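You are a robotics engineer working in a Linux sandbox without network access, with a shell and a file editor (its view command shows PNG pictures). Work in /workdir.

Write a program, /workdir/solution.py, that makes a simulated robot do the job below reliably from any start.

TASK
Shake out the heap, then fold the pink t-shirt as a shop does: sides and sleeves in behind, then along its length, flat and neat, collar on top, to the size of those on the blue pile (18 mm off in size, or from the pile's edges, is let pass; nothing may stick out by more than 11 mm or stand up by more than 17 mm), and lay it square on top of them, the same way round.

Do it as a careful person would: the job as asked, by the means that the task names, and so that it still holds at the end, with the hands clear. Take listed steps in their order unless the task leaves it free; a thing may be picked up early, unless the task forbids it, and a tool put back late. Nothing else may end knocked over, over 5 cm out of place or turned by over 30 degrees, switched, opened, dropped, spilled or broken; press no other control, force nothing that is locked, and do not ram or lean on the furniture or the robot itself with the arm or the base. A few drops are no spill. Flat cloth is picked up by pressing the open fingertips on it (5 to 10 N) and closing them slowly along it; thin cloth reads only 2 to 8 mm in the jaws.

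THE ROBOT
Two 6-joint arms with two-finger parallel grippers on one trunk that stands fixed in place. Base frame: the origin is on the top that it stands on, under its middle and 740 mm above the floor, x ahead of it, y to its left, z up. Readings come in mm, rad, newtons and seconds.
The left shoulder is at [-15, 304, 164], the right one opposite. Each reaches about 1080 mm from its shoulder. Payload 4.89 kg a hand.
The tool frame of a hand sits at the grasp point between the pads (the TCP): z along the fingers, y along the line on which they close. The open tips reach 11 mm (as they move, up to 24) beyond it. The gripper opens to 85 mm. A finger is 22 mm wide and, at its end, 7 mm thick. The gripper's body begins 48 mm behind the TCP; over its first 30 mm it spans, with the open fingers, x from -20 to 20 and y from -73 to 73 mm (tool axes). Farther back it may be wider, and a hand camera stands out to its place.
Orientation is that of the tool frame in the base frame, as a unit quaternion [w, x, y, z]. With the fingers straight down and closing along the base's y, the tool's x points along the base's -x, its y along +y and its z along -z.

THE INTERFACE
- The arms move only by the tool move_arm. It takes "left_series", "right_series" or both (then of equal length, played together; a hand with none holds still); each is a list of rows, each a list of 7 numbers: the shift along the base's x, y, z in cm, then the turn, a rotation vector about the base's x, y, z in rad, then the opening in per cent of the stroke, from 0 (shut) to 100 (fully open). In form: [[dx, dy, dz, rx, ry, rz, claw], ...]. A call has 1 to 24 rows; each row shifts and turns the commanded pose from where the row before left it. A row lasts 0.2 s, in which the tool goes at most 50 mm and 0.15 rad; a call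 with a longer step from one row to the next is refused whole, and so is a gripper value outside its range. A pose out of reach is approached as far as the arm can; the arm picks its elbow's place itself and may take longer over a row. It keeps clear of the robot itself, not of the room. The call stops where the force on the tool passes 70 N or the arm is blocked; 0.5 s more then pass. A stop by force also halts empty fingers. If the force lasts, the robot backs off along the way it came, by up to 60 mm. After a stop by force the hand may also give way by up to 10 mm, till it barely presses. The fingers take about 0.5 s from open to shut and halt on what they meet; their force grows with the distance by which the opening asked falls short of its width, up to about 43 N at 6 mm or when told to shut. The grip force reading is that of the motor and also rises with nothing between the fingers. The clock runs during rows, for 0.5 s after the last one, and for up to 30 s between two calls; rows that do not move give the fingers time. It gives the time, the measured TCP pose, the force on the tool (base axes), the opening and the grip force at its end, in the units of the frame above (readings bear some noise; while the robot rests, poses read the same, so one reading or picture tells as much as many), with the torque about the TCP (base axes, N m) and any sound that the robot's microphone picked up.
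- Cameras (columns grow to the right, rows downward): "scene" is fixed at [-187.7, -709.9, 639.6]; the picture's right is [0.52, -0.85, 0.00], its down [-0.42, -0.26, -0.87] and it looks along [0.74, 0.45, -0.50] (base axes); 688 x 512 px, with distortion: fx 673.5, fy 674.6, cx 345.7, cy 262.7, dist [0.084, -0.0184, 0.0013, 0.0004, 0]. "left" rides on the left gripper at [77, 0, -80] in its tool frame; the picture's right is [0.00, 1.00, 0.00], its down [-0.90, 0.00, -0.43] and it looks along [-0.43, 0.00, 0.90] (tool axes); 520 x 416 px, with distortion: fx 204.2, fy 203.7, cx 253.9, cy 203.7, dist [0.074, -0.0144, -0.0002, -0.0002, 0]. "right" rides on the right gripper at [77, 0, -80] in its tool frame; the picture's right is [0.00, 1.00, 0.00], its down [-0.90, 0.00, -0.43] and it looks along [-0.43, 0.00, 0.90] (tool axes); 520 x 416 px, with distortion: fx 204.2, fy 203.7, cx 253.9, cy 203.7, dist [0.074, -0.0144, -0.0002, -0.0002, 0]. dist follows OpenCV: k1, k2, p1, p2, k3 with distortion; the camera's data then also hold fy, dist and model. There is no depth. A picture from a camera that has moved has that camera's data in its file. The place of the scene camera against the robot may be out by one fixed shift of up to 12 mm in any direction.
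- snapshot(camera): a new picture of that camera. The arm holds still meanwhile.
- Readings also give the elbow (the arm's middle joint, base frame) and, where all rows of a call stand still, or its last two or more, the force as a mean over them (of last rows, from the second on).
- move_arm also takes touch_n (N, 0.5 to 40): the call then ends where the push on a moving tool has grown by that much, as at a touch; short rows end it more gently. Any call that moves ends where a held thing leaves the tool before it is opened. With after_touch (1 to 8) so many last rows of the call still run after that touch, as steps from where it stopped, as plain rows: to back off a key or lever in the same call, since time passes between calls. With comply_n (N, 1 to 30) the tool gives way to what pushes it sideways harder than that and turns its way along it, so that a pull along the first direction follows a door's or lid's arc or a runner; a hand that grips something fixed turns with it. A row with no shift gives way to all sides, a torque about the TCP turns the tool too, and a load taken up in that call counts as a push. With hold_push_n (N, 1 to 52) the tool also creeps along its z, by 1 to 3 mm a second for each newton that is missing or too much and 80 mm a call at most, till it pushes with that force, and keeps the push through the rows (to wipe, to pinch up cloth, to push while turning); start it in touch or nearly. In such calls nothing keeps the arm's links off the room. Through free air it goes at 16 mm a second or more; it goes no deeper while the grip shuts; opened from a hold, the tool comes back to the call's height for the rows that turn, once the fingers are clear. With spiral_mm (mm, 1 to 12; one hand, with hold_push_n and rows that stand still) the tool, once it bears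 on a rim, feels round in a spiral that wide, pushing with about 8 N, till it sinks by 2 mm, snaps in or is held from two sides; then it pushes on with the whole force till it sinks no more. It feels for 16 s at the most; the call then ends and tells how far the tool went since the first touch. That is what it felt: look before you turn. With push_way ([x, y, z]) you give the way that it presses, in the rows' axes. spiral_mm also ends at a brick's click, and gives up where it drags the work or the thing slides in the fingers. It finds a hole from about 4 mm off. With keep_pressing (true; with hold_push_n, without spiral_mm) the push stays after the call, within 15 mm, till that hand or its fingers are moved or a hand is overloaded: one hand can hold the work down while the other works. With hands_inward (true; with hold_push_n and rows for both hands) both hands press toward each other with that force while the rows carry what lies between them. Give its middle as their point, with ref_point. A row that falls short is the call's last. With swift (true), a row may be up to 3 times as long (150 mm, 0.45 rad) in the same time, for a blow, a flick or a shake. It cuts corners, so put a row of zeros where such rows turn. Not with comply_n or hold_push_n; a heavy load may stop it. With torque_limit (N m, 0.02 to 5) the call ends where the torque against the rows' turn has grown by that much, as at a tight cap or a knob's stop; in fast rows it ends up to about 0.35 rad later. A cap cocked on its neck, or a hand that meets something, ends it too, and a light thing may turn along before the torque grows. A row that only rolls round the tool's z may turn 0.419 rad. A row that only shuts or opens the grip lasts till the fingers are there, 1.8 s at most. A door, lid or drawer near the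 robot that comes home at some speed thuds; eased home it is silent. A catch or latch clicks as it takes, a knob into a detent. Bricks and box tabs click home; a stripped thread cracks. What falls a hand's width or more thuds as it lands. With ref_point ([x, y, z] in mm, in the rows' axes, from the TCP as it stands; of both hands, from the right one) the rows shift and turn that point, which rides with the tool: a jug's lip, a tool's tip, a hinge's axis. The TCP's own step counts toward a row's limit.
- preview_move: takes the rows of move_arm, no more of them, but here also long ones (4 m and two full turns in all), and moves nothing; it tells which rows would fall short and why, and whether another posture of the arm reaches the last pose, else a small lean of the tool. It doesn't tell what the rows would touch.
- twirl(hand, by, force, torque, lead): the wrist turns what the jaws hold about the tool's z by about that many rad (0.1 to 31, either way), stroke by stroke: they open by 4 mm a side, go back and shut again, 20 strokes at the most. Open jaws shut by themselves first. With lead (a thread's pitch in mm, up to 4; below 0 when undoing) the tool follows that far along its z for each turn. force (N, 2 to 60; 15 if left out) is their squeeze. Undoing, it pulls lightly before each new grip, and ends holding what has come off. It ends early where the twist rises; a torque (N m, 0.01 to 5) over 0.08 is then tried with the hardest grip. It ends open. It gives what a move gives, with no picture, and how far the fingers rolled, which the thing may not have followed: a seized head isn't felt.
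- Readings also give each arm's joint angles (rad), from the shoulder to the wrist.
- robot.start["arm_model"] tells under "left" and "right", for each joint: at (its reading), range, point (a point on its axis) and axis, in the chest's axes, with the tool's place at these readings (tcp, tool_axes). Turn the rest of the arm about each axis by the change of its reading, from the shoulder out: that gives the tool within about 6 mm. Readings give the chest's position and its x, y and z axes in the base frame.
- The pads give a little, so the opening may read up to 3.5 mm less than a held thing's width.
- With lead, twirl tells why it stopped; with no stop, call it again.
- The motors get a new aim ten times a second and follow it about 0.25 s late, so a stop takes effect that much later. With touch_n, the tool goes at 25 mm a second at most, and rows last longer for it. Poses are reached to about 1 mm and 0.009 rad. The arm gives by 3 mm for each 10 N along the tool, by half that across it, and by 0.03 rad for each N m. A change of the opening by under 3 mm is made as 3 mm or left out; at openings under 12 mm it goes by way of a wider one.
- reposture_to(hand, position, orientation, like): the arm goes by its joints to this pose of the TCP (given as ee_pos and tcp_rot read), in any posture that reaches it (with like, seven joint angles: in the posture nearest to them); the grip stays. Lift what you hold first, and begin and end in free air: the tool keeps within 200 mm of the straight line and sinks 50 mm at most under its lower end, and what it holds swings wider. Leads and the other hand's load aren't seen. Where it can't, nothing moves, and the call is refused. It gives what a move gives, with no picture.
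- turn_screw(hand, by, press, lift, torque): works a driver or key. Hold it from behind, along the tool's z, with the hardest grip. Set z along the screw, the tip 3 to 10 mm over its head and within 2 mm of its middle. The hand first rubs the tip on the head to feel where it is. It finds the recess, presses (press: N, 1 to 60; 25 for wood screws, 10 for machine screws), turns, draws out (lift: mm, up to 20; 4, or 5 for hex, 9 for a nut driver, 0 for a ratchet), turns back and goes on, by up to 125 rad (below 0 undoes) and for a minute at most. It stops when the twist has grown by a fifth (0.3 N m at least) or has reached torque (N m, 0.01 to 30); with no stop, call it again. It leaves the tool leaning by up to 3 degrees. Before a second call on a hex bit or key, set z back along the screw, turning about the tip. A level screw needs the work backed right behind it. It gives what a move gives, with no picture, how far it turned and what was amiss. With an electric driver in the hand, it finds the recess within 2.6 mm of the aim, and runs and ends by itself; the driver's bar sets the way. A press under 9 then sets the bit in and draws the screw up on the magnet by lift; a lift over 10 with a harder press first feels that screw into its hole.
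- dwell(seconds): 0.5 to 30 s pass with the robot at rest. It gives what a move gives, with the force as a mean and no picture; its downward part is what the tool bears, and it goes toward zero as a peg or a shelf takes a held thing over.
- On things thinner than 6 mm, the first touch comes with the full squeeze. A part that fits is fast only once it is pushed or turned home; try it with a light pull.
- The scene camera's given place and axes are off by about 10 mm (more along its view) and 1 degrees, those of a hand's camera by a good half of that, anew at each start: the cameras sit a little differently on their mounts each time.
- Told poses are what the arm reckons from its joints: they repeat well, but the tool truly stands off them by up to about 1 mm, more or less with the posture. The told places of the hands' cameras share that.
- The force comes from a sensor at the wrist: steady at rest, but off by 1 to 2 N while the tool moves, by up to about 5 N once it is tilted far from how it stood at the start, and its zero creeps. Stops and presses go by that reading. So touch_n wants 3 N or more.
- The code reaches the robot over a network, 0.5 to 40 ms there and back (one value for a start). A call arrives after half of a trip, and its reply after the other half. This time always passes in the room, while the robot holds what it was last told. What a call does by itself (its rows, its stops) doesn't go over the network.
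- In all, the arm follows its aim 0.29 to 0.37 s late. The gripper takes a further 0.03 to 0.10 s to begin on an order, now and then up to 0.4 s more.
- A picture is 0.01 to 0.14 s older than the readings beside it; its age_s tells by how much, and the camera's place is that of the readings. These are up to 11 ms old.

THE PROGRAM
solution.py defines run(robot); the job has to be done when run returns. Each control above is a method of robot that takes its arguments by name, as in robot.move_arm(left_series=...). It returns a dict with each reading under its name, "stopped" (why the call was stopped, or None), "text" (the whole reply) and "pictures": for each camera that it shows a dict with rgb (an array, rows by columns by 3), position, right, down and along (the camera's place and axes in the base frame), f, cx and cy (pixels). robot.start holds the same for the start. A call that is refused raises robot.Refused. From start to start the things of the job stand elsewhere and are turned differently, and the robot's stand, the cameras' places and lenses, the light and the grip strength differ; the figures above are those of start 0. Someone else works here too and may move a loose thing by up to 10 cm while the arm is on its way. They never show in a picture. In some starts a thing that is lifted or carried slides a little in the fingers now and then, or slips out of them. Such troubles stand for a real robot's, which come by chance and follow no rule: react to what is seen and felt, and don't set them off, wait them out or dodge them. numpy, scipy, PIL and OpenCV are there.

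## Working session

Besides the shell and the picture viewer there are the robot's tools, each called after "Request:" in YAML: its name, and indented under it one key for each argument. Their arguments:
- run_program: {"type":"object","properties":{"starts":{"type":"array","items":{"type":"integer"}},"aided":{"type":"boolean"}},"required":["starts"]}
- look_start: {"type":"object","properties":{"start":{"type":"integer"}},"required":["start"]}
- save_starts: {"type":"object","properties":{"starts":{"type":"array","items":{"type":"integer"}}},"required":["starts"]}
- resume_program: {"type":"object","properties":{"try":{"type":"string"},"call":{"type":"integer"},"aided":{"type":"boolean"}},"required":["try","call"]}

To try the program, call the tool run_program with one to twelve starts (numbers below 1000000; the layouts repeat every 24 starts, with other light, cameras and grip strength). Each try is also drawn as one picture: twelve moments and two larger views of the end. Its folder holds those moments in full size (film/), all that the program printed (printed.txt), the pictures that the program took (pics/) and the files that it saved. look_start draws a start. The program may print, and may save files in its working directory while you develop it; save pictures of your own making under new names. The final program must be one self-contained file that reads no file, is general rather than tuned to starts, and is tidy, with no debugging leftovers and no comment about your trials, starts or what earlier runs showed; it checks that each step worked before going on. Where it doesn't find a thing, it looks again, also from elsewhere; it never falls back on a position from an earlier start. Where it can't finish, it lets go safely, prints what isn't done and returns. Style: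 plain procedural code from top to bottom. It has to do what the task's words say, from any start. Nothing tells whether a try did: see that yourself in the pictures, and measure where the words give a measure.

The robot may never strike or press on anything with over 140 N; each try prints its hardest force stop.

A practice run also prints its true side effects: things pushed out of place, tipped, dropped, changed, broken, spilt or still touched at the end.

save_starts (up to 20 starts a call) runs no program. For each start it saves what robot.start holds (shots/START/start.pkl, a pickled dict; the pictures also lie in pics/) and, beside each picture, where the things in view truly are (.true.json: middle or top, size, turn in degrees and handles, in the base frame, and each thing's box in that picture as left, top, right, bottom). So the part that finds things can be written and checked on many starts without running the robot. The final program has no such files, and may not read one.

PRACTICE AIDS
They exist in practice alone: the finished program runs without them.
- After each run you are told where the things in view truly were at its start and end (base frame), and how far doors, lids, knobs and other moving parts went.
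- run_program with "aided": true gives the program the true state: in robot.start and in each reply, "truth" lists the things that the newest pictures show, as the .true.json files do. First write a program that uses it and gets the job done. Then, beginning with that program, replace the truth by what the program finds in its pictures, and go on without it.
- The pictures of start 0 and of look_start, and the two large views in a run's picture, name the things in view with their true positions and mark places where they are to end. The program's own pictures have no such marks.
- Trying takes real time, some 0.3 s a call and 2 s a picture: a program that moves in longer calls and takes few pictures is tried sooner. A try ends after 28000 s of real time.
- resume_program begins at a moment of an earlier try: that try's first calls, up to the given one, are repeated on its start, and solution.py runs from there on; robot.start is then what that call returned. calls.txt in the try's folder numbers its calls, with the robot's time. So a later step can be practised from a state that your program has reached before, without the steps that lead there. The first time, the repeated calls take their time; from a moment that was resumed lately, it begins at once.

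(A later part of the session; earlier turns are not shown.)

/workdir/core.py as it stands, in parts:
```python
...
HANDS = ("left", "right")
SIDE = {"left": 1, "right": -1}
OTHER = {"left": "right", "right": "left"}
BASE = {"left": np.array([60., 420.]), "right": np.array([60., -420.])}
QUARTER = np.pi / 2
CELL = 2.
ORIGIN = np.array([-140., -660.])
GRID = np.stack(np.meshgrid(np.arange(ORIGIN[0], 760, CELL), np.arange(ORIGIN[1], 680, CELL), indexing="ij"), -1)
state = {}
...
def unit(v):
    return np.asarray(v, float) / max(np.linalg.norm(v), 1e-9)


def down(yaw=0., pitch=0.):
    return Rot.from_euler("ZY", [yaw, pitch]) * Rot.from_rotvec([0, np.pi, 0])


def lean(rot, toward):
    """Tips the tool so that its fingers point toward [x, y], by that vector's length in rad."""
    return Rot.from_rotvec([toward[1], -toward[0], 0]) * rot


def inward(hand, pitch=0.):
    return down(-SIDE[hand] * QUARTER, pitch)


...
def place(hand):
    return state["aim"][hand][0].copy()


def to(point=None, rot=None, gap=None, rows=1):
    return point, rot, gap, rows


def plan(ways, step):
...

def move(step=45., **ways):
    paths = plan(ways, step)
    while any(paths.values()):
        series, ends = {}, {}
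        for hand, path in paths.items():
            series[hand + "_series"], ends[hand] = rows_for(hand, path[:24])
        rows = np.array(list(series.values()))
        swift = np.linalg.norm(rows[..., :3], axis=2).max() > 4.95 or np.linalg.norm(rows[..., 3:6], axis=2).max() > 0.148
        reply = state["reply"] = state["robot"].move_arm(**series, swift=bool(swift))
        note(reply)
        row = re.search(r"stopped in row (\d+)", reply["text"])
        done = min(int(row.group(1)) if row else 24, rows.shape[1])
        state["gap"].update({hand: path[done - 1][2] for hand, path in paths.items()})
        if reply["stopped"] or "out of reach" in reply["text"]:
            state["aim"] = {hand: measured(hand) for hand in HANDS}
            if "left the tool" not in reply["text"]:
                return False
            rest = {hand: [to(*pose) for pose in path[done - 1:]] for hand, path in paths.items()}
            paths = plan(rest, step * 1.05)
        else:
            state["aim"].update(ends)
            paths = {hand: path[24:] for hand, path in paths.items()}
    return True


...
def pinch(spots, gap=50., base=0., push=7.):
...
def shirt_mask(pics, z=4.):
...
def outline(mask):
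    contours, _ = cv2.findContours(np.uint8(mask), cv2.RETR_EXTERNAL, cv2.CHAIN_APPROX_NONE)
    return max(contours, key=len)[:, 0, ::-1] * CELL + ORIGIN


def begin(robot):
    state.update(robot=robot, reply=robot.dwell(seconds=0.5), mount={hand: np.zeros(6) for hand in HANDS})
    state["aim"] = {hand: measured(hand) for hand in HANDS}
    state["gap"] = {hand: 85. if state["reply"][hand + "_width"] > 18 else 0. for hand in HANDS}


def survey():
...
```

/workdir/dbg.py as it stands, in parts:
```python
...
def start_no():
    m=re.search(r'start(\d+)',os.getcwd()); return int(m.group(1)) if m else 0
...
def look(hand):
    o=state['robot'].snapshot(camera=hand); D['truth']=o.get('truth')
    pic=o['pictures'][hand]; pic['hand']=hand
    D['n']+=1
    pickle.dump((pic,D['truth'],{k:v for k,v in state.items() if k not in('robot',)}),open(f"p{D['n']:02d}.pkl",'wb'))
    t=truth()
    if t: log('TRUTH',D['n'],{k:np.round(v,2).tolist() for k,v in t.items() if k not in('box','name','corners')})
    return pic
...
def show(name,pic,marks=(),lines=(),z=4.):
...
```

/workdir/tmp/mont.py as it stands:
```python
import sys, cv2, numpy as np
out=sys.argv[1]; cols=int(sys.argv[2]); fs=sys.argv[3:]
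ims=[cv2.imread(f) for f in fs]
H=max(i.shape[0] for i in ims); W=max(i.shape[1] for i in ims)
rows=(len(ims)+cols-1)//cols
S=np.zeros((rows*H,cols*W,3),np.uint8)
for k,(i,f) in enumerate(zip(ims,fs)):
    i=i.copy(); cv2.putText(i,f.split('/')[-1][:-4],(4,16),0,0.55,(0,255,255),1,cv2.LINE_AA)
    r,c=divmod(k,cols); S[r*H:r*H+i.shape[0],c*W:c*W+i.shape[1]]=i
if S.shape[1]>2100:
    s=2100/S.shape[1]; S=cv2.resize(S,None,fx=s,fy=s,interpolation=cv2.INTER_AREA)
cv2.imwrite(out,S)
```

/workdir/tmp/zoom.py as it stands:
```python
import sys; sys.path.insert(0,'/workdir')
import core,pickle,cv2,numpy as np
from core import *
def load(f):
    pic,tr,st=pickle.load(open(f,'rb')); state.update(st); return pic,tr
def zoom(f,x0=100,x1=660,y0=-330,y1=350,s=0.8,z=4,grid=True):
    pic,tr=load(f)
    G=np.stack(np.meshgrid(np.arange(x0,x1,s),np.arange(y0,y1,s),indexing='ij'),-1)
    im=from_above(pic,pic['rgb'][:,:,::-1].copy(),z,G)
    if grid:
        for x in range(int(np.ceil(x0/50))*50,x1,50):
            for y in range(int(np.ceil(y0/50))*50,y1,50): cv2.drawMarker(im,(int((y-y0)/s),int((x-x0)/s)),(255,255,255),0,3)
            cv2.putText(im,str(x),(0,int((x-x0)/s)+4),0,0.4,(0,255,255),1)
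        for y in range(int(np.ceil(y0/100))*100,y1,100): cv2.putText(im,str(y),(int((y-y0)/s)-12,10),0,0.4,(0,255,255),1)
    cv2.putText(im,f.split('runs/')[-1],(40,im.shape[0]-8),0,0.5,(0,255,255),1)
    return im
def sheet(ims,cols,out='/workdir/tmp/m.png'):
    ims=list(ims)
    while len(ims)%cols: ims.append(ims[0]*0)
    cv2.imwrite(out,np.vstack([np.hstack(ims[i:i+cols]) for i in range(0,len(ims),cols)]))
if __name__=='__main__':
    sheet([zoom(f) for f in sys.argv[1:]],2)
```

View /workdir/tmp/m.png

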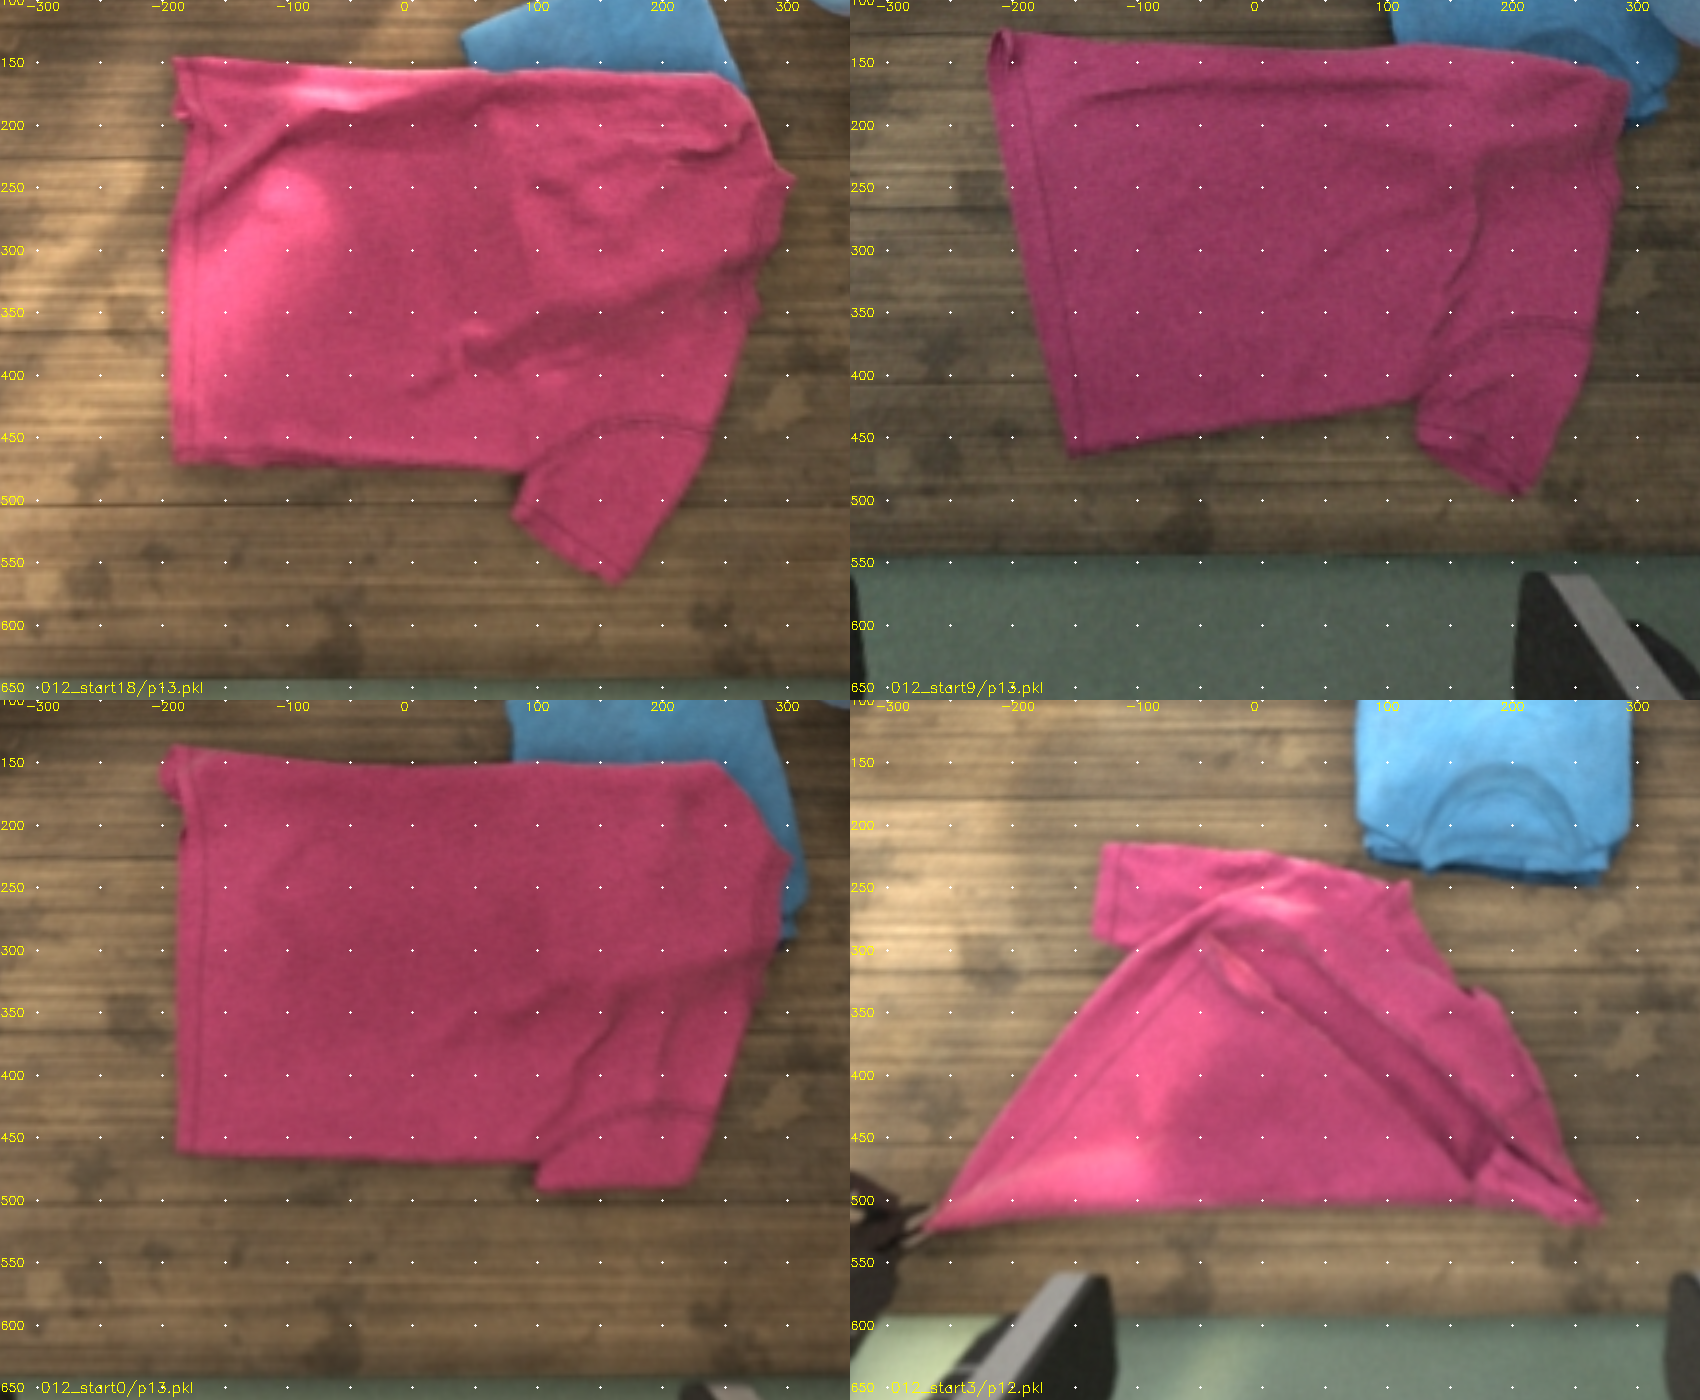

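```bash
cd /workdir; python3 - <<'E'
s=open('core.py').read()
s=s.replace('''def move(step=45., **ways):
    paths = plan(ways, step)''','''def move(step=45., touch=None, **ways):
    paths = plan(ways, step)
    options = {"touch_n": touch} if touch else {}''')
s=s.replace("move_arm(**series, swift=bool(swift))","move_arm(**series, **options, swift=bool(swift))")
s=s.replace('''def begin(robot):''','''HALF_SHIRT = np.array([[0, 0], [0, 174], [285, 174], [272, 212], [356, 266], [428, 149], [470, 56], [452, 0]], float)


def sample(image, points):
    cells = np.float32((points - ORIGIN) / CELL).reshape(-1, points.shape[-2], 2)
    return cv2.remap(image, cells[..., 1], cells[..., 0], cv2.INTER_LINEAR).reshape(points.shape[:-1])


def depth_inside(mask):
    inside, outside = (cv2.distanceTransform(np.uint8(m), cv2.DIST_L2, 5) for m in (mask, ~mask))
    return CELL * np.where(mask, inside - 0.5, 0.5 - outside).astype(np.float32)


def rim(corners, spacing=12.):
    points, normals = [], []
    for a, b in zip(corners[:-1], corners[1:]):
        count = max(1, round(np.linalg.norm(b - a) / spacing))
        points += [a + (b - a) * (i + 0.5) / count for i in range(count)]
        normals += [unit([a[1] - b[1], b[0] - a[0]])] * count
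    return np.array(points), np.array(normals)


def axes_at(angle, side):
    c, s = np.cos(angle), np.sin(angle)
    return np.array([[c, s], [-s * side, c * side]])


def fit_far_half(mask):
    depth = depth_inside(mask)
    soft = np.clip(depth / 10, -1, 1)
    points, normals = rim(np.vstack([[0, 50], HALF_SHIRT[1:-1]]))
    middle = GRID[mask].mean(0)
    shifts = np.stack(np.meshgrid(np.arange(-120, 121, 8.), np.arange(-80, 81, 8.)), -1).reshape(-1, 1, 2)
    best = (-np.inf,)
    for side in (1, -1):
        for angle in -side * QUARTER + np.arange(-0.6, 0.61, 0.05):
            axes = axes_at(angle, side)
            origins = middle - 240 * axes[0] + shifts
            score = (sample(soft, origins + (points - 8 * normals) @ axes)
                     - sample(soft, origins + (points + 8 * normals) @ axes)).mean(1)
            if score.max() > best[0]:
                best = score.max(), side, [*origins[score.argmax(), 0], angle * 300]
    side = best[1]
    fit = least_squares(lambda x: sample(depth, x[:2] + points @ axes_at(x[2] / 300, side)), best[2],
                        loss="cauchy", f_scale=4, diff_step=None, jac=lambda x: np.array(
                            [(sample(depth, (x + d)[:2] + points @ axes_at((x + d)[2] / 300, side))
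                              - sample(depth, (x - d)[:2] + points @ axes_at((x - d)[2] / 300, side))) / 2
                             for d in np.eye(3)], float).T)
    return fit.x[:2], axes_at(fit.x[2] / 300, side), np.mean(np.abs(fit.fun) < 8)


def begin(robot):''')
open('core.py','w').write(s)
E
cat > tmp/fit.py <<'E'
import sys; sys.path.insert(0,'/workdir/tmp')
from zoom import *
import time
ims=[]
for f in sys.argv[1:]:
    im=zoom(f,s=1.4,grid=False); pic,tr=load(f); t=time.time()
    o,ax,q=fit_far_half(shirt_mask([pic])); print(f,o.round(),ax[0].round(2),round(q,2),round(time.time()-t,2))
    P=o+HALF_SHIRT@ax
    cv2.polylines(im,[np.int32((P-[100,-330])[:,::-1]/1.4)],False,(0,255,0),1); ims.append(im)
sheet(ims,4)
E
python3 tmp/fit.py runs/012_start*/p13.pkl
```

```text
runs/012_start0/p13.pkl [ 294. -190.] [0. 1.] 0.77 0.09
runs/012_start16/p13.pkl [ 272. -194.] [-0.1  1. ] 0.83 0.09
runs/012_start18/p13.pkl [ 298. -191.] [0.02 1.  ] 1.0 0.08
runs/012_start22/p13.pkl [ 284. -187.] [-0.14  0.99] 0.75 0.09
runs/012_start3/p13.pkl [ 274. -194.] [0.02 1.  ] 0.71 0.09
runs/012_start6/p13.pkl [ 322. -202.] [-0.03  1.  ] 0.62 0.08
runs/012_start9/p13.pkl [ 294. -185.] [-0.16  0.99] 0.97 0.08
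```

View /workdir/tmp/m.png

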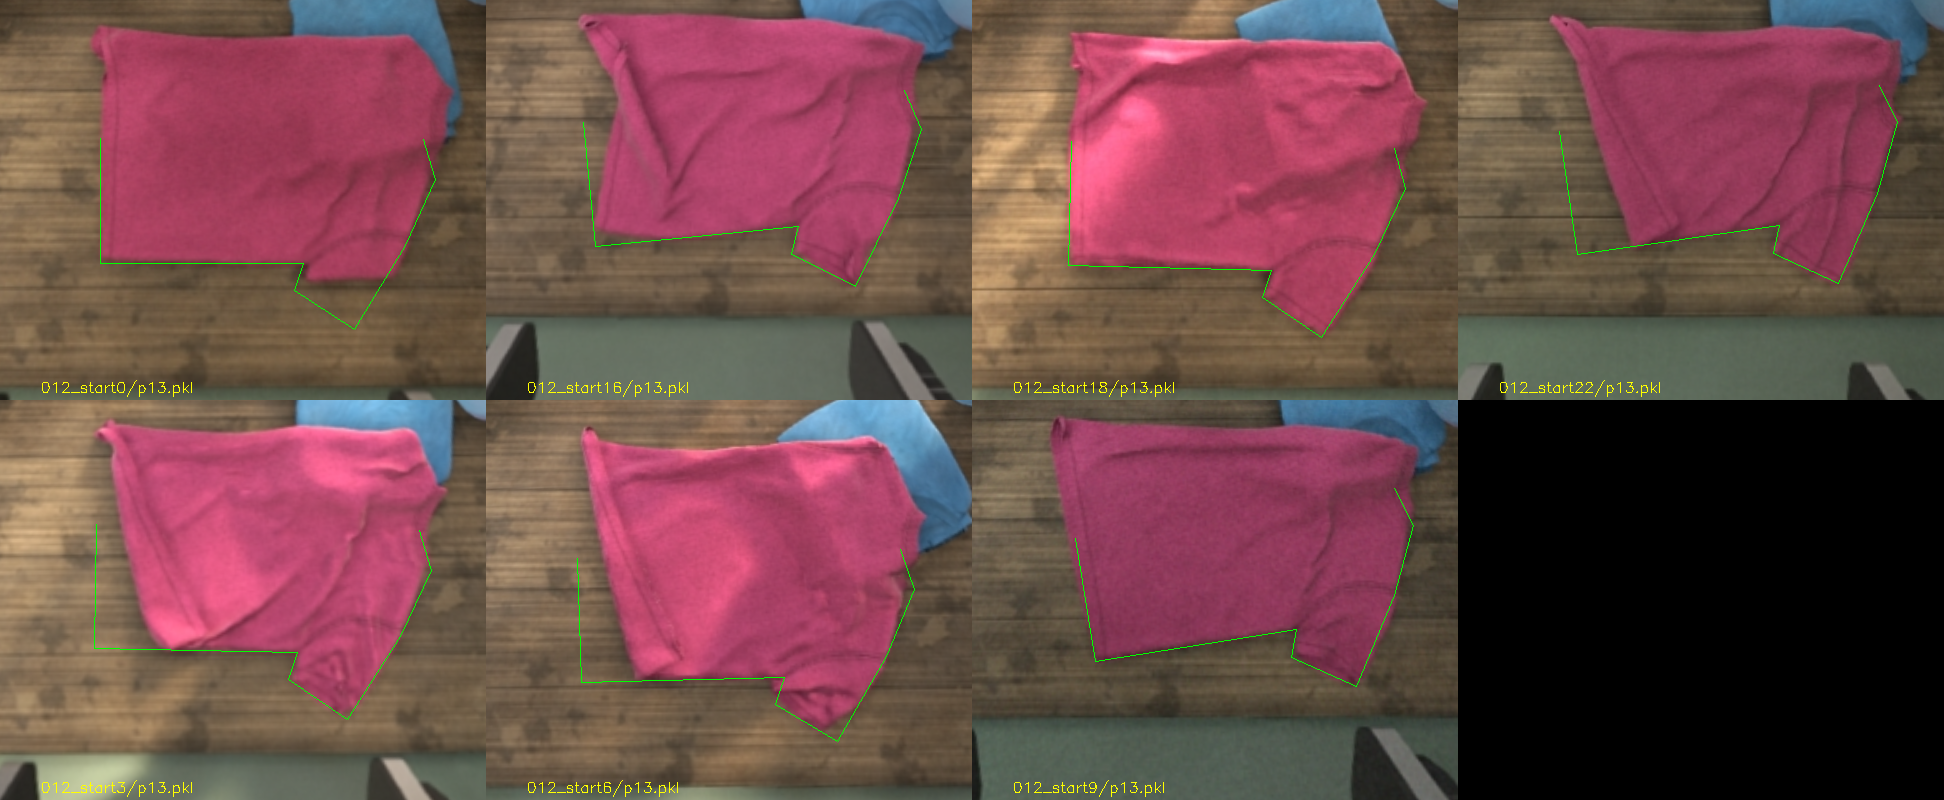

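```bash
cd /workdir; cat > steps.py <<'E'
import sys
sys.path.insert(0,'/workdir')
from dbg import *

def clear_of_base(hand, xy, rot, need=295.):
    out=np.asarray(xy[:2])-BASE[hand]; r=np.linalg.norm(out)
    return lean(rot,-out/r*np.arcsin(np.clip((need-r)/260,0,0.75)))

def far_end(mask, origin, inset=16.):
    P=GRID[mask]; end=P[np.argmax(np.linalg.norm(P-origin,axis=1))]
    way=unit(end-P[np.linalg.norm(P-end,axis=1)<45].mean(0))
    return end-inset*way

def draw_line(hand, closing, length):
    s=SIDE[hand]; o=OTHER[hand]; p=closing[-1][0] if closing[-1][0] is not None else place(hand); top=min(650,length+90); x=min(480,state['wall']-140)
    move(80,**{hand:closing+[to([p[0],p[1],120]),to([x-20,s*20,top],inward(hand,-0.8))],
            o:[to(gap=60)]+[to()]*(len(closing)-1)+[to([*place(o)[:2],max(130,place(o)[2])]),to([x-20,-s*400,330],inward(o),85)]})
    move(100,**{hand:[to([x-20,s*20,top-90]),to([x-20,s*20,top]),to([x-20,s*20,top-90]),to([x-20,s*20,top]),to(rows=2)]})
    move(75,**{hand:[to([x,-s*20,top-70]),to([x,s*(length*0.45-20),top*0.42],inward(hand,-0.4)),to([x,s*(length-60),50],inward(hand))],
            o:[to(),to(),to([x,-s*150,380])]})
    pic=look(o); q=far_end(shirt_mask([pic],8.),place(hand)[:2]); show('line',pic,[q])
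    return q

def pair(x,yc,span,z,rots=(None,None),rows=1,yaw=0.):
    d=np.array([-np.sin(yaw),np.cos(yaw)])*span/2
    return {h:to([*([x,yc]+SIDE[h]*d),z],r,rows=rows) for h,r in zip(HANDS,rots)}
def seq(*ws): return {h:[w[h] for w in ws] for h in HANDS}
def then(a,b):
    n=max(map(len,a.values()))
    return {h:a.get(h,[to()]*n)+b[h] for h in HANDS}

def overview(name,z=4.):
    E=state['wall']
    move(110,left=[to(place('left')*[1,1,0]+[0,0,150]),to([400,400,350],down(),85)],right=[to(place('right')*[1,1,0]+[0,0,150]),to([E-230,-20,470],down(0,0.2),85),to()])
    pic=look('right'); show(name,pic,z=z); return pic

def unfold(tilt):
    E=state['wall']
    pic=look('right'); c=GRID[shirt_mask([pic],50.)].mean(0)
    r=clear_of_base('right',c,inward('right'))
    move(100,right=[to([*c,200],r,85),to([*c,45])],left=to([420,350,330],inward('left')))
    q=draw_line('right',[to(gap=g) for g in (68,51,34,17,0,0,0,0)],340)
    move(90,right=[to(gap=60,rows=2),to(place('right')+[0,0,100])],left=[to(),to([420,400,330])])
    q=draw_line('right',pinch({'right':(q,inward('right'))},55)['right'],560)
    w=pinch({'left':(q,inward('left'))},55)
    span=np.linalg.norm(place('right')[:2]-q); x0=max(215,E-370); yc=-45 if E<600 else -80
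    move(80,**then(w,seq(pair(400,yc,span,250),pair(x0+60,yc,span,440),pair(x0+60,yc,span,360),pair(x0+60,yc,span,440),pair(x0,yc,span,440,rows=3))))
    rots=[lean(inward(h),[0.3,0]) for h in HANDS]
    move(60,**seq(pair(x0,yc,span,340),pair((x0+E-55)/2,yc,span,170),pair(E-55,yc,span,40,rots)))
    move(90,right=[to(gap=40,rows=2),to(place('right')+[-30,0,80]),to([E-230,-100,440],down(0,0.2),85),to()])
    pic=look('right'); mask=shirt_mask([pic]); O=outline(mask); B=place('left')[:2]
    d=np.linalg.norm(O-B,axis=1); cand=O[(np.abs(d-395)<5)]; e=cand[np.argmin(cand[:,0])]
    P=GRID[mask]; way=unit(P[np.linalg.norm(P-e,axis=1)<40].mean(0)-e); q=e+14*way
    show('diag',pic,[q])
    a=np.arctan2(*(B-q)[::-1])
    w=pinch({'right':(q,down(a))},45)
    span=405.; rots=(inward('left',tilt),inward('right'))
    lift={'right':to([q[0]+30,q[1],200]),'left':to([B[0]-20,B[1],200])}
    move(80,**then(w,seq(lift,pair(E-200,-10,span,500,rots))))
    move(right=to(place('right')-[0,80,0],rows=16),touch=3.)
    span=place('left')[1]-place('right')[1]-4; print('span',round(span))
    move(90,**seq(pair(E-200,0,span,500),pair(E-200,0,span,410),pair(E-200,0,span,500),pair(E-200,0,span,410),pair(E-200,0,span,500),pair(E-75,0,span,470,rows=4),pair(E-75,0,span,450,rows=2)))
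    xe=max(E-430,170)
    ends=tuple(clear_of_base(h,[xe,SIDE[h]*span/2],inward(h),330) for h in HANDS)
    move(50,**seq(pair(E-120,0,span,385),pair(xe,0,span,80,ends)))
    move(90,**{h:[to(gap=50,rows=3),to(place(h)+[90,0,70])] for h in HANDS})
    return overview('side')

def ridge(hand,u):
    """closing across u"""
    u=u*np.sign(u[1])*-SIDE[hand]
    return down(np.arctan2(u[1],u[0]))

def fold_line_hang(pic,T=106.):
    E=state['wall']
    o,ax,q=fit_far_half(shirt_mask([pic])); print('fit',round(q,2))
    P=o+np.array([[16,T],[432,T]])@ax; P=P[np.argsort(-P[:,1])]
    show('pick',pic,P,[o+HALF_SHIRT@ax])
    w=pinch({h:(p,ridge(h,ax[0])) for h,p in zip(HANDS,P)},40)
    span=416.; rots=[inward(h) for h in HANDS]
    lift={h:to([p[0]-30,p[1],150]) for h,p in zip(HANDS,P)}
    move(70,**then(w,seq(lift,pair(E-200,0,span,450,rots),pair(E-200,0,span,390),pair(E-200,0,span,450))))
    return span

def method_b(span):
    E=state['wall']; X1=E-80; X2=X1-212; tipx=X2+160
    move(45,**seq(pair(tipx+30,0,span,420,rows=3),pair(tipx+30,0,span,390,rows=2),pair(tipx-30,0,span,355),pair(X2-25,0,span,200),pair(X2+20,0,span,200,rows=2),pair(X1-40,0,span,65),pair(X1,0,span,32,rows=2)))
    move(60,**{h:[to(gap=30,rows=3),to(place(h)+[-5,0,70])] for h in HANDS})

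def method_c(span):
    E=state['wall']; yaw=-0.2; yc=-50
    rots=[Rot.from_rotvec([0,0,yaw])*inward(h) for h in HANDS]
    v=np.array([np.cos(yaw),np.sin(yaw)]); c=np.array([E-25+26,yc])-372*v
    at=lambda d,z,**k: pair(*(c+d*v),span,z,yaw=yaw,**k)
    ends=[clear_of_base(h,at(0,0)[h][0],r,290) for h,r in zip(HANDS,rots)]
    far=[lean(r,[0.45,0]) for r in rots]
    move(45,**seq(at(300,430,rots=far,rows=3),at(300,400,rows=2),at(270,340),at(150,170,rots=rots),at(40,65,rots=ends),at(0,35,rows=2)))
    move(60,**{h:[to(gap=30,rows=3),to(place(h)+[15,0,70])] for h in HANDS})

def far_flap(pic,T=106.):
    E=state['wall']
    o,ax,q=fit_far_half(shirt_mask([pic])); print('fit',round(q,2))
    ST=np.array([[16,158],[335,232]]); P=o+ST@ax; order=np.argsort(-P[:,1]); P=P[order]; ST=ST[order]
    show('pick',pic,P,[o+HALF_SHIRT@ax])
    rots={h:lean(ridge(h,ax[0]),[np.clip((p[0]-E+75)/100,0,0.2),0]) for h,p in zip(HANDS,P)}
    w=pinch({h:(p,rots[h]) for h,p in zip(HANDS,P)},36)
    ways={}
    for h,(s,t) in zip(HANDS,ST):
        r=t-T; ways[h]=w[h]
        for k,a in enumerate(np.linspace(0,np.pi,9)[1:]):
            ways[h].append(to([*(o+np.array([s,T+r*np.cos(a)+4*a/np.pi])@ax),26+0.75*r*np.sin(a)+10*a/np.pi],lean(ridge(h,ax[0]),ax[1]*(0.2+0.55*a/np.pi))))
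    move(45,**ways)
    move(60,**{h:[to(gap=30,rows=3),to(place(h)+[*(-ax[1]*35),45])] for h in HANDS})
E
cat > solution.py <<'E'
import sys
sys.path.insert(0,'/workdir')
from steps import *
def run(robot):
    begin(robot); survey(); n=start_no(); k=[0,3,9,14,1,2,6,16,18,5,7,8].index(n)
    tilt=[0.6,0.,0.6,-0.5,0.,0.6][k%6]; print('tilt',tilt,'B' if k<6 else 'C')
    pic=unfold(tilt)
    span=fold_line_hang(pic)
    if k<6: method_b(span); overview('strip')
    else:
        method_c(span); far_flap(overview('flap1')); overview('strip')
E
python3 -c "import solution"
```

```text
(no output)
```

Request:
run_program:
  starts: [0,3,9,14,1,2,6,16,18,5,7,8]
  aided: true

```text
start 0: the program ran to its end; ended at 114 s after 48 calls; force stops 0; side effects: none; picture: runs/013_start0/film.png
truly, at the start (base frame, mm): pink t-shirt middle [429.0, -371.0, 35.0], its own corners (two of the hem, then the upper outer ends) [[349.0, -359.0, 2.0], [426.0, -348.0, 1.0], [435.0, -471.0, 1.0], [376.0, -292.0, 3.0]], the middle of its top edge [516.0, -432.0, 2.0], 17% lying open
truly, at the end (base frame, mm): pink t-shirt middle [470.0, 31.0, 8.0], its own corners (two of the hem, then the upper outer ends) [[523.0, -227.0, 2.0], [453.0, -205.0, 2.0], [557.0, 144.0, 1.0], [435.0, 169.0, 6.0]], the middle of its top edge [462.0, 241.0, 2.0], 48% lying open; folded blue t-shirt middle [201.0, 184.0, 31.0], turned -77.0 degrees; folded blue t-shirt middle [211.0, 197.0, 10.0], turned -80.0 degrees
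calibration (1194, np.float64(0.263876069474577))
tilt 0.6 B
81.1 ["stopped in row 12 (right hand): the force on the tool changed by as much as was asked; the commanded pose now lies on the row's line, as far along as "]
span 446
fit 0.94

start 3: the program crashed; ended at 82 s after 42 calls; force stops 0; side effects: none; picture: runs/013_start3/film.png
truly, at the start (base frame, mm): pink t-shirt middle [364.0, -376.0, 35.0], its own corners (two of the hem, then the upper outer ends) [[287.0, -352.0, 2.0], [365.0, -353.0, 1.0], [355.0, -476.0, 1.0], [324.0, -290.0, 3.0]], the middle of its top edge [441.0, -450.0, 2.0], 17% lying open
truly, at the end (base frame, mm): pink t-shirt middle [276.0, -40.0, 10.0], its own corners (two of the hem, then the upper outer ends) [[268.0, -320.0, 2.0], [184.0, -156.0, 2.0], [127.0, 115.0, 52.0], [532.0, -82.0, 3.0]], the middle of its top edge [368.0, 144.0, 2.0], 75% lying open; folded blue t-shirt middle [131.0, 185.0, 10.0], turned -94.0 degrees; folded blue t-shirt middle [122.0, 183.0, 31.0], turned -92.0 degrees
calibration (1130, np.float64(0.3800710261313185))
tilt 0.0 B
68.4 ["stopped in row 16 (right hand): the force on the tool changed by as much as was asked; the commanded pose now lies on the row's line, as far along as "]
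span 474
fit 0.97
81.6 ["right hand out of reach, approached as far as the arm can: row 10 (row 10: the arm would meet the robot's body; short by 20.0 mm and 0.0 rad)"]
Traceback (most recent call last):
  File "solution.py", line 8, in run
    span=fold_line_hang(pic)
  File "/workdir/steps.py", line 82, in fold_line_hang
    move(70,**then(w,seq(lift,pair(E-200,0,span,450,rots),pair(E-200,0,span,390),pair(E-200,0,span,450))))
              ~~~~^^^^^^^^^^^^^^^^^^^^^^^^^^^^^^^^^^^^^^^^^^^^^^^^^^^^^^^^^^^^^^^^^^^^^^^^^^^^^^^^^^^^^^^
  File "/workdir/steps.py", line 29, in then
    n=max(map(len,a.values()))
                  ^^^^^^^^
AttributeError: 'NoneType' object has no attribute 'values'

start 9: the program crashed; ended at 83 s after 42 calls; force stops 0; side effects: none; picture: runs/013_start9/film.png
truly, at the start (base frame, mm): pink t-shirt middle [299.0, -353.0, 35.0], its own corners (two of the hem, then the upper outer ends) [[220.0, -335.0, 2.0], [298.0, -330.0, 1.0], [297.0, -453.0, 1.0], [252.0, -271.0, 3.0]], the middle of its top edge [380.0, -421.0, 2.0], 18% lying open
truly, at the end (base frame, mm): pink t-shirt middle [244.0, 25.0, 17.0], its own corners (two of the hem, then the upper outer ends) [[160.0, -223.0, 2.0], [236.0, -66.0, 6.0], [159.0, 266.0, 47.0], [429.0, -82.0, 7.0]], the middle of its top edge [327.0, 167.0, 2.0], 57% lying open; folded blue t-shirt middle [98.0, 199.0, 31.0], turned -77.0 degrees; folded blue t-shirt middle [108.0, 211.0, 10.0], turned -80.0 degrees
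calibration (1144, np.float64(0.2942534769873504))
tilt 0.6 B
span 481
fit 0.69
83.1 ["right hand out of reach, approached as far as the arm can: row 10 (row 10: the arm would meet the robot's body; short by 32.0 mm and 0.052 rad)"]
Traceback (most recent call last):
  File "solution.py", line 8, in run
    span=fold_line_hang(pic)
  File "/workdir/steps.py", line 82, in fold_line_hang
    move(70,**then(w,seq(lift,pair(E-200,0,span,450,rots),pair(E-200,0,span,390),pair(E-200,0,span,450))))
              ~~~~^^^^^^^^^^^^^^^^^^^^^^^^^^^^^^^^^^^^^^^^^^^^^^^^^^^^^^^^^^^^^^^^^^^^^^^^^^^^^^^^^^^^^^^
  File "/workdir/steps.py", line 29, in then
    n=max(map(len,a.values()))
                  ^^^^^^^^
AttributeError: 'NoneType' object has no attribute 'values'

start 14: the program crashed; ended at 93 s after 43 calls; force stops 0; side effects: shirt is still touched; picture: runs/013_start14/film.png
truly, at the start (base frame, mm): pink t-shirt middle [416.0, -316.0, 35.0], its own corners (two of the hem, then the upper outer ends) [[335.0, -315.0, 2.0], [410.0, -294.0, 1.0], [436.0, -414.0, 1.0], [352.0, -246.0, 3.0]], the middle of its top edge [510.0, -365.0, 2.0], 17% lying open; folded blue t-shirt middle [212.0, 79.0, 31.0], turned -80.0 degrees; folded blue t-shirt middle [223.0, 92.0, 10.0], turned -82.0 degrees
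truly, at the end (base frame, mm): pink t-shirt middle [322.0, -19.0, 19.0], its own corners (two of the hem, then the upper outer ends) [[307.0, -310.0, 2.0], [232.0, -131.0, 2.0], [206.0, 198.0, 22.0], [581.0, -80.0, 14.0]], the middle of its top edge [424.0, 146.0, 2.0], 78% lying open; folded blue t-shirt middle [223.0, 92.0, 10.0], turned -82.0 degrees; folded blue t-shirt middle [212.0, 79.0, 31.0], turned -80.0 degrees
calibration (1168, np.float64(0.19844790498424913))
tilt -0.5 B
span 481
fit 1.0
92.5 ["right hand out of reach, approached as far as the arm can: row 2 (row 2: the arm would meet the robot's body; short by 6.0 mm and 0.0 rad)"]
Traceback (most recent call last):
  File "solution.py", line 8, in run
    span=fold_line_hang(pic)
  File "/workdir/steps.py", line 82, in fold_line_hang
    move(70,**then(w,seq(lift,pair(E-200,0,span,450,rots),pair(E-200,0,span,390),pair(E-200,0,span,450))))
              ~~~~^^^^^^^^^^^^^^^^^^^^^^^^^^^^^^^^^^^^^^^^^^^^^^^^^^^^^^^^^^^^^^^^^^^^^^^^^^^^^^^^^^^^^^^
  File "/workdir/steps.py", line 29, in then
    n=max(map(len,a.values()))
                  ^^^^^^^^
AttributeError: 'NoneType' object has no attribute 'values'

start 1: the program crashed; ended at 91 s after 42 calls; force stops 0; side effects: none; picture: runs/013_start1/film.png
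truly, at the start (base frame, mm): pink t-shirt middle [393.0, -245.0, 35.0], its own corners (two of the hem, then the upper outer ends) [[313.0, -244.0, 2.0], [388.0, -223.0, 1.0], [414.0, -343.0, 1.0], [330.0, -175.0, 3.0]], the middle of its top edge [488.0, -294.0, 2.0], 17% lying open
truly, at the end (base frame, mm): pink t-shirt middle [247.0, -100.0, 13.0], its own corners (two of the hem, then the upper outer ends) [[293.0, -47.0, 2.0], [182.0, 140.0, 45.0], [469.0, -31.0, 8.0], [161.0, -249.0, 27.0]], the middle of its top edge [284.0, -224.0, 28.0], 48% lying open; folded blue t-shirt middle [205.0, 218.0, 31.0], turned -105.0 degrees; folded blue t-shirt middle [215.0, 218.0, 10.0], turned -108.0 degrees
calibration (1082, np.float64(0.20058239713486614))
tilt 0.0 B
78.7 ["stopped in row 11 (right hand): the force on the tool changed by as much as was asked; the commanded pose now lies on the row's line, as far along as "]
span 444
fit 0.42
91.1 ["right hand out of reach, approached as far as the arm can: row 8 (row 8: the arm would meet the robot's body; short by 14.0 mm and 0.017 rad)"]
Traceback (most recent call last):
  File "solution.py", line 8, in run
    span=fold_line_hang(pic)
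  File "/workdir/steps.py", line 82, in fold_line_hang
    move(70,**then(w,seq(lift,pair(E-200,0,span,450,rots),pair(E-200,0,span,390),pair(E-200,0,span,450))))
              ~~~~^^^^^^^^^^^^^^^^^^^^^^^^^^^^^^^^^^^^^^^^^^^^^^^^^^^^^^^^^^^^^^^^^^^^^^^^^^^^^^^^^^^^^^^
  File "/workdir/steps.py", line 29, in then
    n=max(map(len,a.values()))
                  ^^^^^^^^
AttributeError: 'NoneType' object has no attribute 'values'

start 2: the program ran to its end; ended at 109 s after 48 calls; force stops 0; side effects: none; picture: runs/013_start2/film.png
truly, at the start (base frame, mm): pink t-shirt middle [400.0, -235.0, 35.0], its own corners (two of the hem, then the upper outer ends) [[319.0, -240.0, 2.0], [392.0, -213.0, 1.0], [428.0, -331.0, 1.0], [331.0, -170.0, 3.0]], the middle of its top edge [498.0, -275.0, 2.0], 17% lying open; folded blue t-shirt middle [196.0, 188.0, 31.0], turned -110.0 degrees; folded blue t-shirt middle [206.0, 190.0, 10.0], turned -112.0 degrees
truly, at the end (base frame, mm): pink t-shirt middle [491.0, -176.0, 30.0], its own corners (two of the hem, then the upper outer ends) [[447.0, -135.0, 36.0], [478.0, -68.0, 2.0], [516.0, -235.0, 1.0], [482.0, -224.0, 9.0]], the middle of its top edge [468.0, -259.0, 14.0], 16% lying open; folded blue t-shirt middle [219.0, 213.0, 10.0], turned -113.0 degrees; folded blue t-shirt middle [203.0, 192.0, 31.0], turned -112.0 degrees
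calibration (1090, np.float64(0.27646889066872404))
tilt 0.6 B
79.1 ["stopped in row 10 (right hand): the force on the tool changed by as much as was asked; the commanded pose now lies on the row's line, as far along as "]
span 435
fit 0.68

start 6: the program ran to its end; ended at 117 s after 54 calls; force stops 1, the hardest at 70 N; side effects: none; picture: runs/013_start6/film.png
truly, at the start (base frame, mm): pink t-shirt middle [405.0, -296.0, 35.0], its own corners (two of the hem, then the upper outer ends) [[330.0, -324.0, 2.0], [392.0, -277.0, 1.0], [460.0, -380.0, 1.0], [320.0, -254.0, 3.0]], the middle of its top edge [511.0, -307.0, 2.0], 17% lying open
truly, at the end (base frame, mm): pink t-shirt middle [375.0, -11.0, 8.0], its own corners (two of the hem, then the upper outer ends) [[369.0, 238.0, 7.0], [438.0, 227.0, 12.0], [340.0, -95.0, 33.0], [378.0, -166.0, 10.0]], the middle of its top edge [337.0, -225.0, 2.0], 53% lying open; folded blue t-shirt middle [170.0, 204.0, 31.0], turned -60.0 degrees; folded blue t-shirt middle [194.0, 212.0, 10.0], turned -63.0 degrees
calibration (1090, np.float64(0.3182354042756401))
tilt 0.6 C
70.5 ["stopped in row 6 (right hand): the force on the tool changed by as much as was asked; the commanded pose now lies on the row's line, as far along as t"]
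span 415
fit 0.75
99.0 ['stopped in row 19 (left hand): the force on the tool passed its limit at 70 N (the readings are from after the stop); the commanded pose is now the me']
fit 0.78

start 16: the program crashed; ended at 90 s after 42 calls; force stops 0; side effects: none; picture: runs/013_start16/film.png
truly, at the start (base frame, mm): pink t-shirt middle [261.0, -343.0, 35.0], its own corners (two of the hem, then the upper outer ends) [[185.0, -317.0, 2.0], [263.0, -320.0, 1.0], [249.0, -443.0, 1.0], [224.0, -257.0, 3.0]], the middle of its top edge [335.0, -420.0, 2.0], 17% lying open
truly, at the end (base frame, mm): pink t-shirt middle [232.0, -71.0, 11.0], its own corners (two of the hem, then the upper outer ends) [[186.0, -252.0, 2.0], [255.0, -126.0, 1.0], [134.0, 77.0, 20.0], [453.0, -152.0, 11.0]], the middle of its top edge [313.0, 93.0, 2.0], 53% lying open; folded blue t-shirt middle [73.0, 204.0, 31.0], turned -81.0 degrees; folded blue t-shirt middle [85.0, 216.0, 10.0], turned -83.0 degrees
calibration (992, np.float64(0.23973499321040492))
tilt 0.0 C
77.2 ["stopped in row 9 (right hand): the force on the tool changed by as much as was asked; the commanded pose now lies on the row's line, as far along as t"]
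span 433
fit 0.66
89.7 ["right hand out of reach, approached as far as the arm can: row 8 (row 8: the arm would meet the robot's body; short by 32.0 mm and 0.052 rad)"]
Traceback (most recent call last):
  File "solution.py", line 8, in run
    span=fold_line_hang(pic)
  File "/workdir/steps.py", line 82, in fold_line_hang
    move(70,**then(w,seq(lift,pair(E-200,0,span,450,rots),pair(E-200,0,span,390),pair(E-200,0,span,450))))
              ~~~~^^^^^^^^^^^^^^^^^^^^^^^^^^^^^^^^^^^^^^^^^^^^^^^^^^^^^^^^^^^^^^^^^^^^^^^^^^^^^^^^^^^^^^^
  File "/workdir/steps.py", line 29, in then
    n=max(map(len,a.values()))
                  ^^^^^^^^
AttributeError: 'NoneType' object has no attribute 'values'

start 18: the program ran to its end; ended at 140 s after 54 calls; force stops 0; side effects: none; picture: runs/013_start18/film.png
truly, at the start (base frame, mm): pink t-shirt middle [379.0, -356.0, 35.0], its own corners (two of the hem, then the upper outer ends) [[299.0, -367.0, 2.0], [370.0, -335.0, 1.0], [414.0, -450.0, 1.0], [306.0, -296.0, 3.0]], the middle of its top edge [480.0, -390.0, 2.0], 17% lying open; folded blue t-shirt middle [216.0, 155.0, 31.0], turned -72.0 degrees; folded blue t-shirt middle [225.0, 169.0, 10.0], turned -74.0 degrees
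truly, at the end (base frame, mm): pink t-shirt middle [399.0, 48.0, 16.0], its own corners (two of the hem, then the upper outer ends) [[327.0, -172.0, 17.0], [440.0, -135.0, 2.0], [388.0, 128.0, 33.0], [459.0, 163.0, 21.0]], the middle of its top edge [413.0, 229.0, 2.0], 46% lying open
calibration (982, np.float64(0.20118507723371692))
tilt 0.6 C
93.1 ["stopped in row 15 (right hand): the force on the tool changed by as much as was asked; the commanded pose now lies on the row's line, as far along as "]
span 462
fit 0.77
fit 0.51
136.0 ["left hand out of reach, approached as far as the arm can: row 20 (row 20: the arm would meet the robot's body; short by 35.0 mm and 0.07 rad)"]
137.7 ["left hand out of reach, approached as far as the arm can: row 4 (row 4: the arm would meet the robot's body; short by 57.0 mm and 0.0 rad)"]

start 5: the program crashed; ended at 88 s after 42 calls; force stops 1, the hardest at 70 N; side effects: resale is still touched; picture: runs/013_start5/film.png
truly, at the start (base frame, mm): pink t-shirt middle [312.0, -327.0, 35.0], its own corners (two of the hem, then the upper outer ends) [[233.0, -312.0, 2.0], [311.0, -304.0, 1.0], [315.0, -427.0, 1.0], [262.0, -246.0, 3.0]], the middle of its top edge [397.0, -391.0, 2.0], 17% lying open
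truly, at the end (base frame, mm): pink t-shirt middle [250.0, 5.0, 16.0], its own corners (two of the hem, then the upper outer ends) [[132.0, -223.0, 2.0], [251.0, -72.0, 2.0], [159.0, 241.0, 49.0], [485.0, -116.0, 18.0]], the middle of its top edge [372.0, 144.0, 2.0], 65% lying open; folded blue t-shirt middle [160.0, 210.0, 10.0], turned -89.0 degrees; folded blue t-shirt middle [149.0, 204.0, 30.0], turned -86.0 degrees
calibration (1050, np.float64(0.2846993948752683))
tilt -0.5 C
74.4 ["stopped in row 12 (right hand): the force on the tool changed by as much as was asked; the commanded pose now lies on the row's line, as far along as "]
span 446
fit 0.42
88.2 ['stopped in row 9 (left hand): the force on the tool passed its limit at 70 N (the readings are from after the stop); the commanded pose is now the mea']
Traceback (most recent call last):
  File "solution.py", line 8, in run
    span=fold_line_hang(pic)
  File "/workdir/steps.py", line 82, in fold_line_hang
    move(70,**then(w,seq(lift,pair(E-200,0,span,450,rots),pair(E-200,0,span,390),pair(E-200,0,span,450))))
              ~~~~^^^^^^^^^^^^^^^^^^^^^^^^^^^^^^^^^^^^^^^^^^^^^^^^^^^^^^^^^^^^^^^^^^^^^^^^^^^^^^^^^^^^^^^
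  File "/workdir/steps.py", line 29, in then
    n=max(map(len,a.values()))
                  ^^^^^^^^
AttributeError: 'NoneType' object has no attribute 'values'

start 7: the program crashed; ended at 117 s after 49 calls; force stops 1, the hardest at 124 N; side effects: none; picture: runs/013_start7/film.png
truly, at the start (base frame, mm): pink t-shirt middle [367.0, -318.0, 35.0], its own corners (two of the hem, then the upper outer ends) [[286.0, -323.0, 2.0], [360.0, -296.0, 1.0], [394.0, -414.0, 1.0], [298.0, -252.0, 3.0]], the middle of its top edge [465.0, -359.0, 2.0], 17% lying open; folded blue t-shirt middle [201.0, 205.0, 31.0], turned -101.0 degrees
truly, at the end (base frame, mm): pink t-shirt middle [413.0, 18.0, 6.0], its own corners (two of the hem, then the upper outer ends) [[274.0, -207.0, 12.0], [484.0, -250.0, 13.0], [639.0, 85.0, 4.0], [450.0, 157.0, 11.0]], the middle of its top edge [428.0, 226.0, 2.0], 68% lying open; folded blue t-shirt middle [190.0, 201.0, 10.0], turned -102.0 degrees; folded blue t-shirt middle [168.0, 205.0, 31.0], turned -98.0 degrees
calibration (970, np.float64(0.22704091874744847))
tilt 0.0 C
76.2 ["stopped in row 16 (right hand): the force on the tool changed by as much as was asked; the commanded pose now lies on the row's line, as far along as "]
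span 469
fit 0.86
fit 0.82
117.3 ['stopped in row 8 (left hand): the force on the tool passed its limit at 124 N (the readings are from after the stop); the commanded pose is now the me']
Traceback (most recent call last):
  File "solution.py", line 11, in run
    method_c(span); far_flap(overview('flap1')); overview('strip')
                    ~~~~~~~~^^^^^^^^^^^^^^^^^^^
  File "/workdir/steps.py", line 109, in far_flap
    r=t-T; ways[h]=w[h]
                   ~^^^
TypeError: 'NoneType' object is not subscriptable

start 8: the program crashed; ended at 112 s after 49 calls; force stops 1, the hardest at 72 N; side effects: none; picture: runs/013_start8/film.png
truly, at the start (base frame, mm): pink t-shirt middle [400.0, -286.0, 35.0], its own corners (two of the hem, then the upper outer ends) [[320.0, -298.0, 2.0], [391.0, -265.0, 1.0], [436.0, -380.0, 1.0], [326.0, -227.0, 3.0]], the middle of its top edge [501.0, -319.0, 2.0], 17% lying open; folded blue t-shirt middle [166.0, 174.0, 31.0], turned -90.0 degrees; folded blue t-shirt middle [175.0, 177.0, 10.0], turned -93.0 degrees
truly, at the end (base frame, mm): pink t-shirt middle [400.0, 28.0, 6.0], its own corners (two of the hem, then the upper outer ends) [[284.0, -205.0, 7.0], [478.0, -230.0, 10.0], [624.0, 89.0, 3.0], [451.0, 151.0, 17.0]], the middle of its top edge [410.0, 237.0, 2.0], 68% lying open; folded blue t-shirt middle [175.0, 177.0, 10.0], turned -93.0 degrees; folded blue t-shirt middle [166.0, 174.0, 31.0], turned -90.0 degrees
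calibration (1110, np.float64(0.328240610154765))
tilt 0.6 C
80.0 ["stopped in row 15 (right hand): the force on the tool changed by as much as was asked; the commanded pose now lies on the row's line, as far along as "]
span 460
fit 0.92
fit 0.74
112.5 ['stopped in row 8 (left hand): the force on the tool passed its limit at 72 N (the readings are from after the stop); the commanded pose is now the mea']
Traceback (most recent call last):
  File "solution.py", line 11, in run
    method_c(span); far_flap(overview('flap1')); overview('strip')
                    ~~~~~~~~^^^^^^^^^^^^^^^^^^^
  File "/workdir/steps.py", line 109, in far_flap
    r=t-T; ways[h]=w[h]
                   ~^^^
TypeError: 'NoneType' object is not subscriptable
```

```bash
cd /workdir; S="0 3 9 14 1 2 6 16 18 5 7 8"; python3 tmp/mont.py tmp/m.png 4 $(for s in $S; do ls runs/013_start$s/o12*.png; done); python3 tmp/mont.py tmp/m2.png 4 $(for s in $S; do ls runs/013_start$s/o13_pick.png; done);  python3 tmp/mont.py tmp/m3.png 4 $(for s in $S; do ls runs/013_start$s/o1[45]_{strip,pick}.png 2>/dev/null; done)
```

```text
(no output)
```

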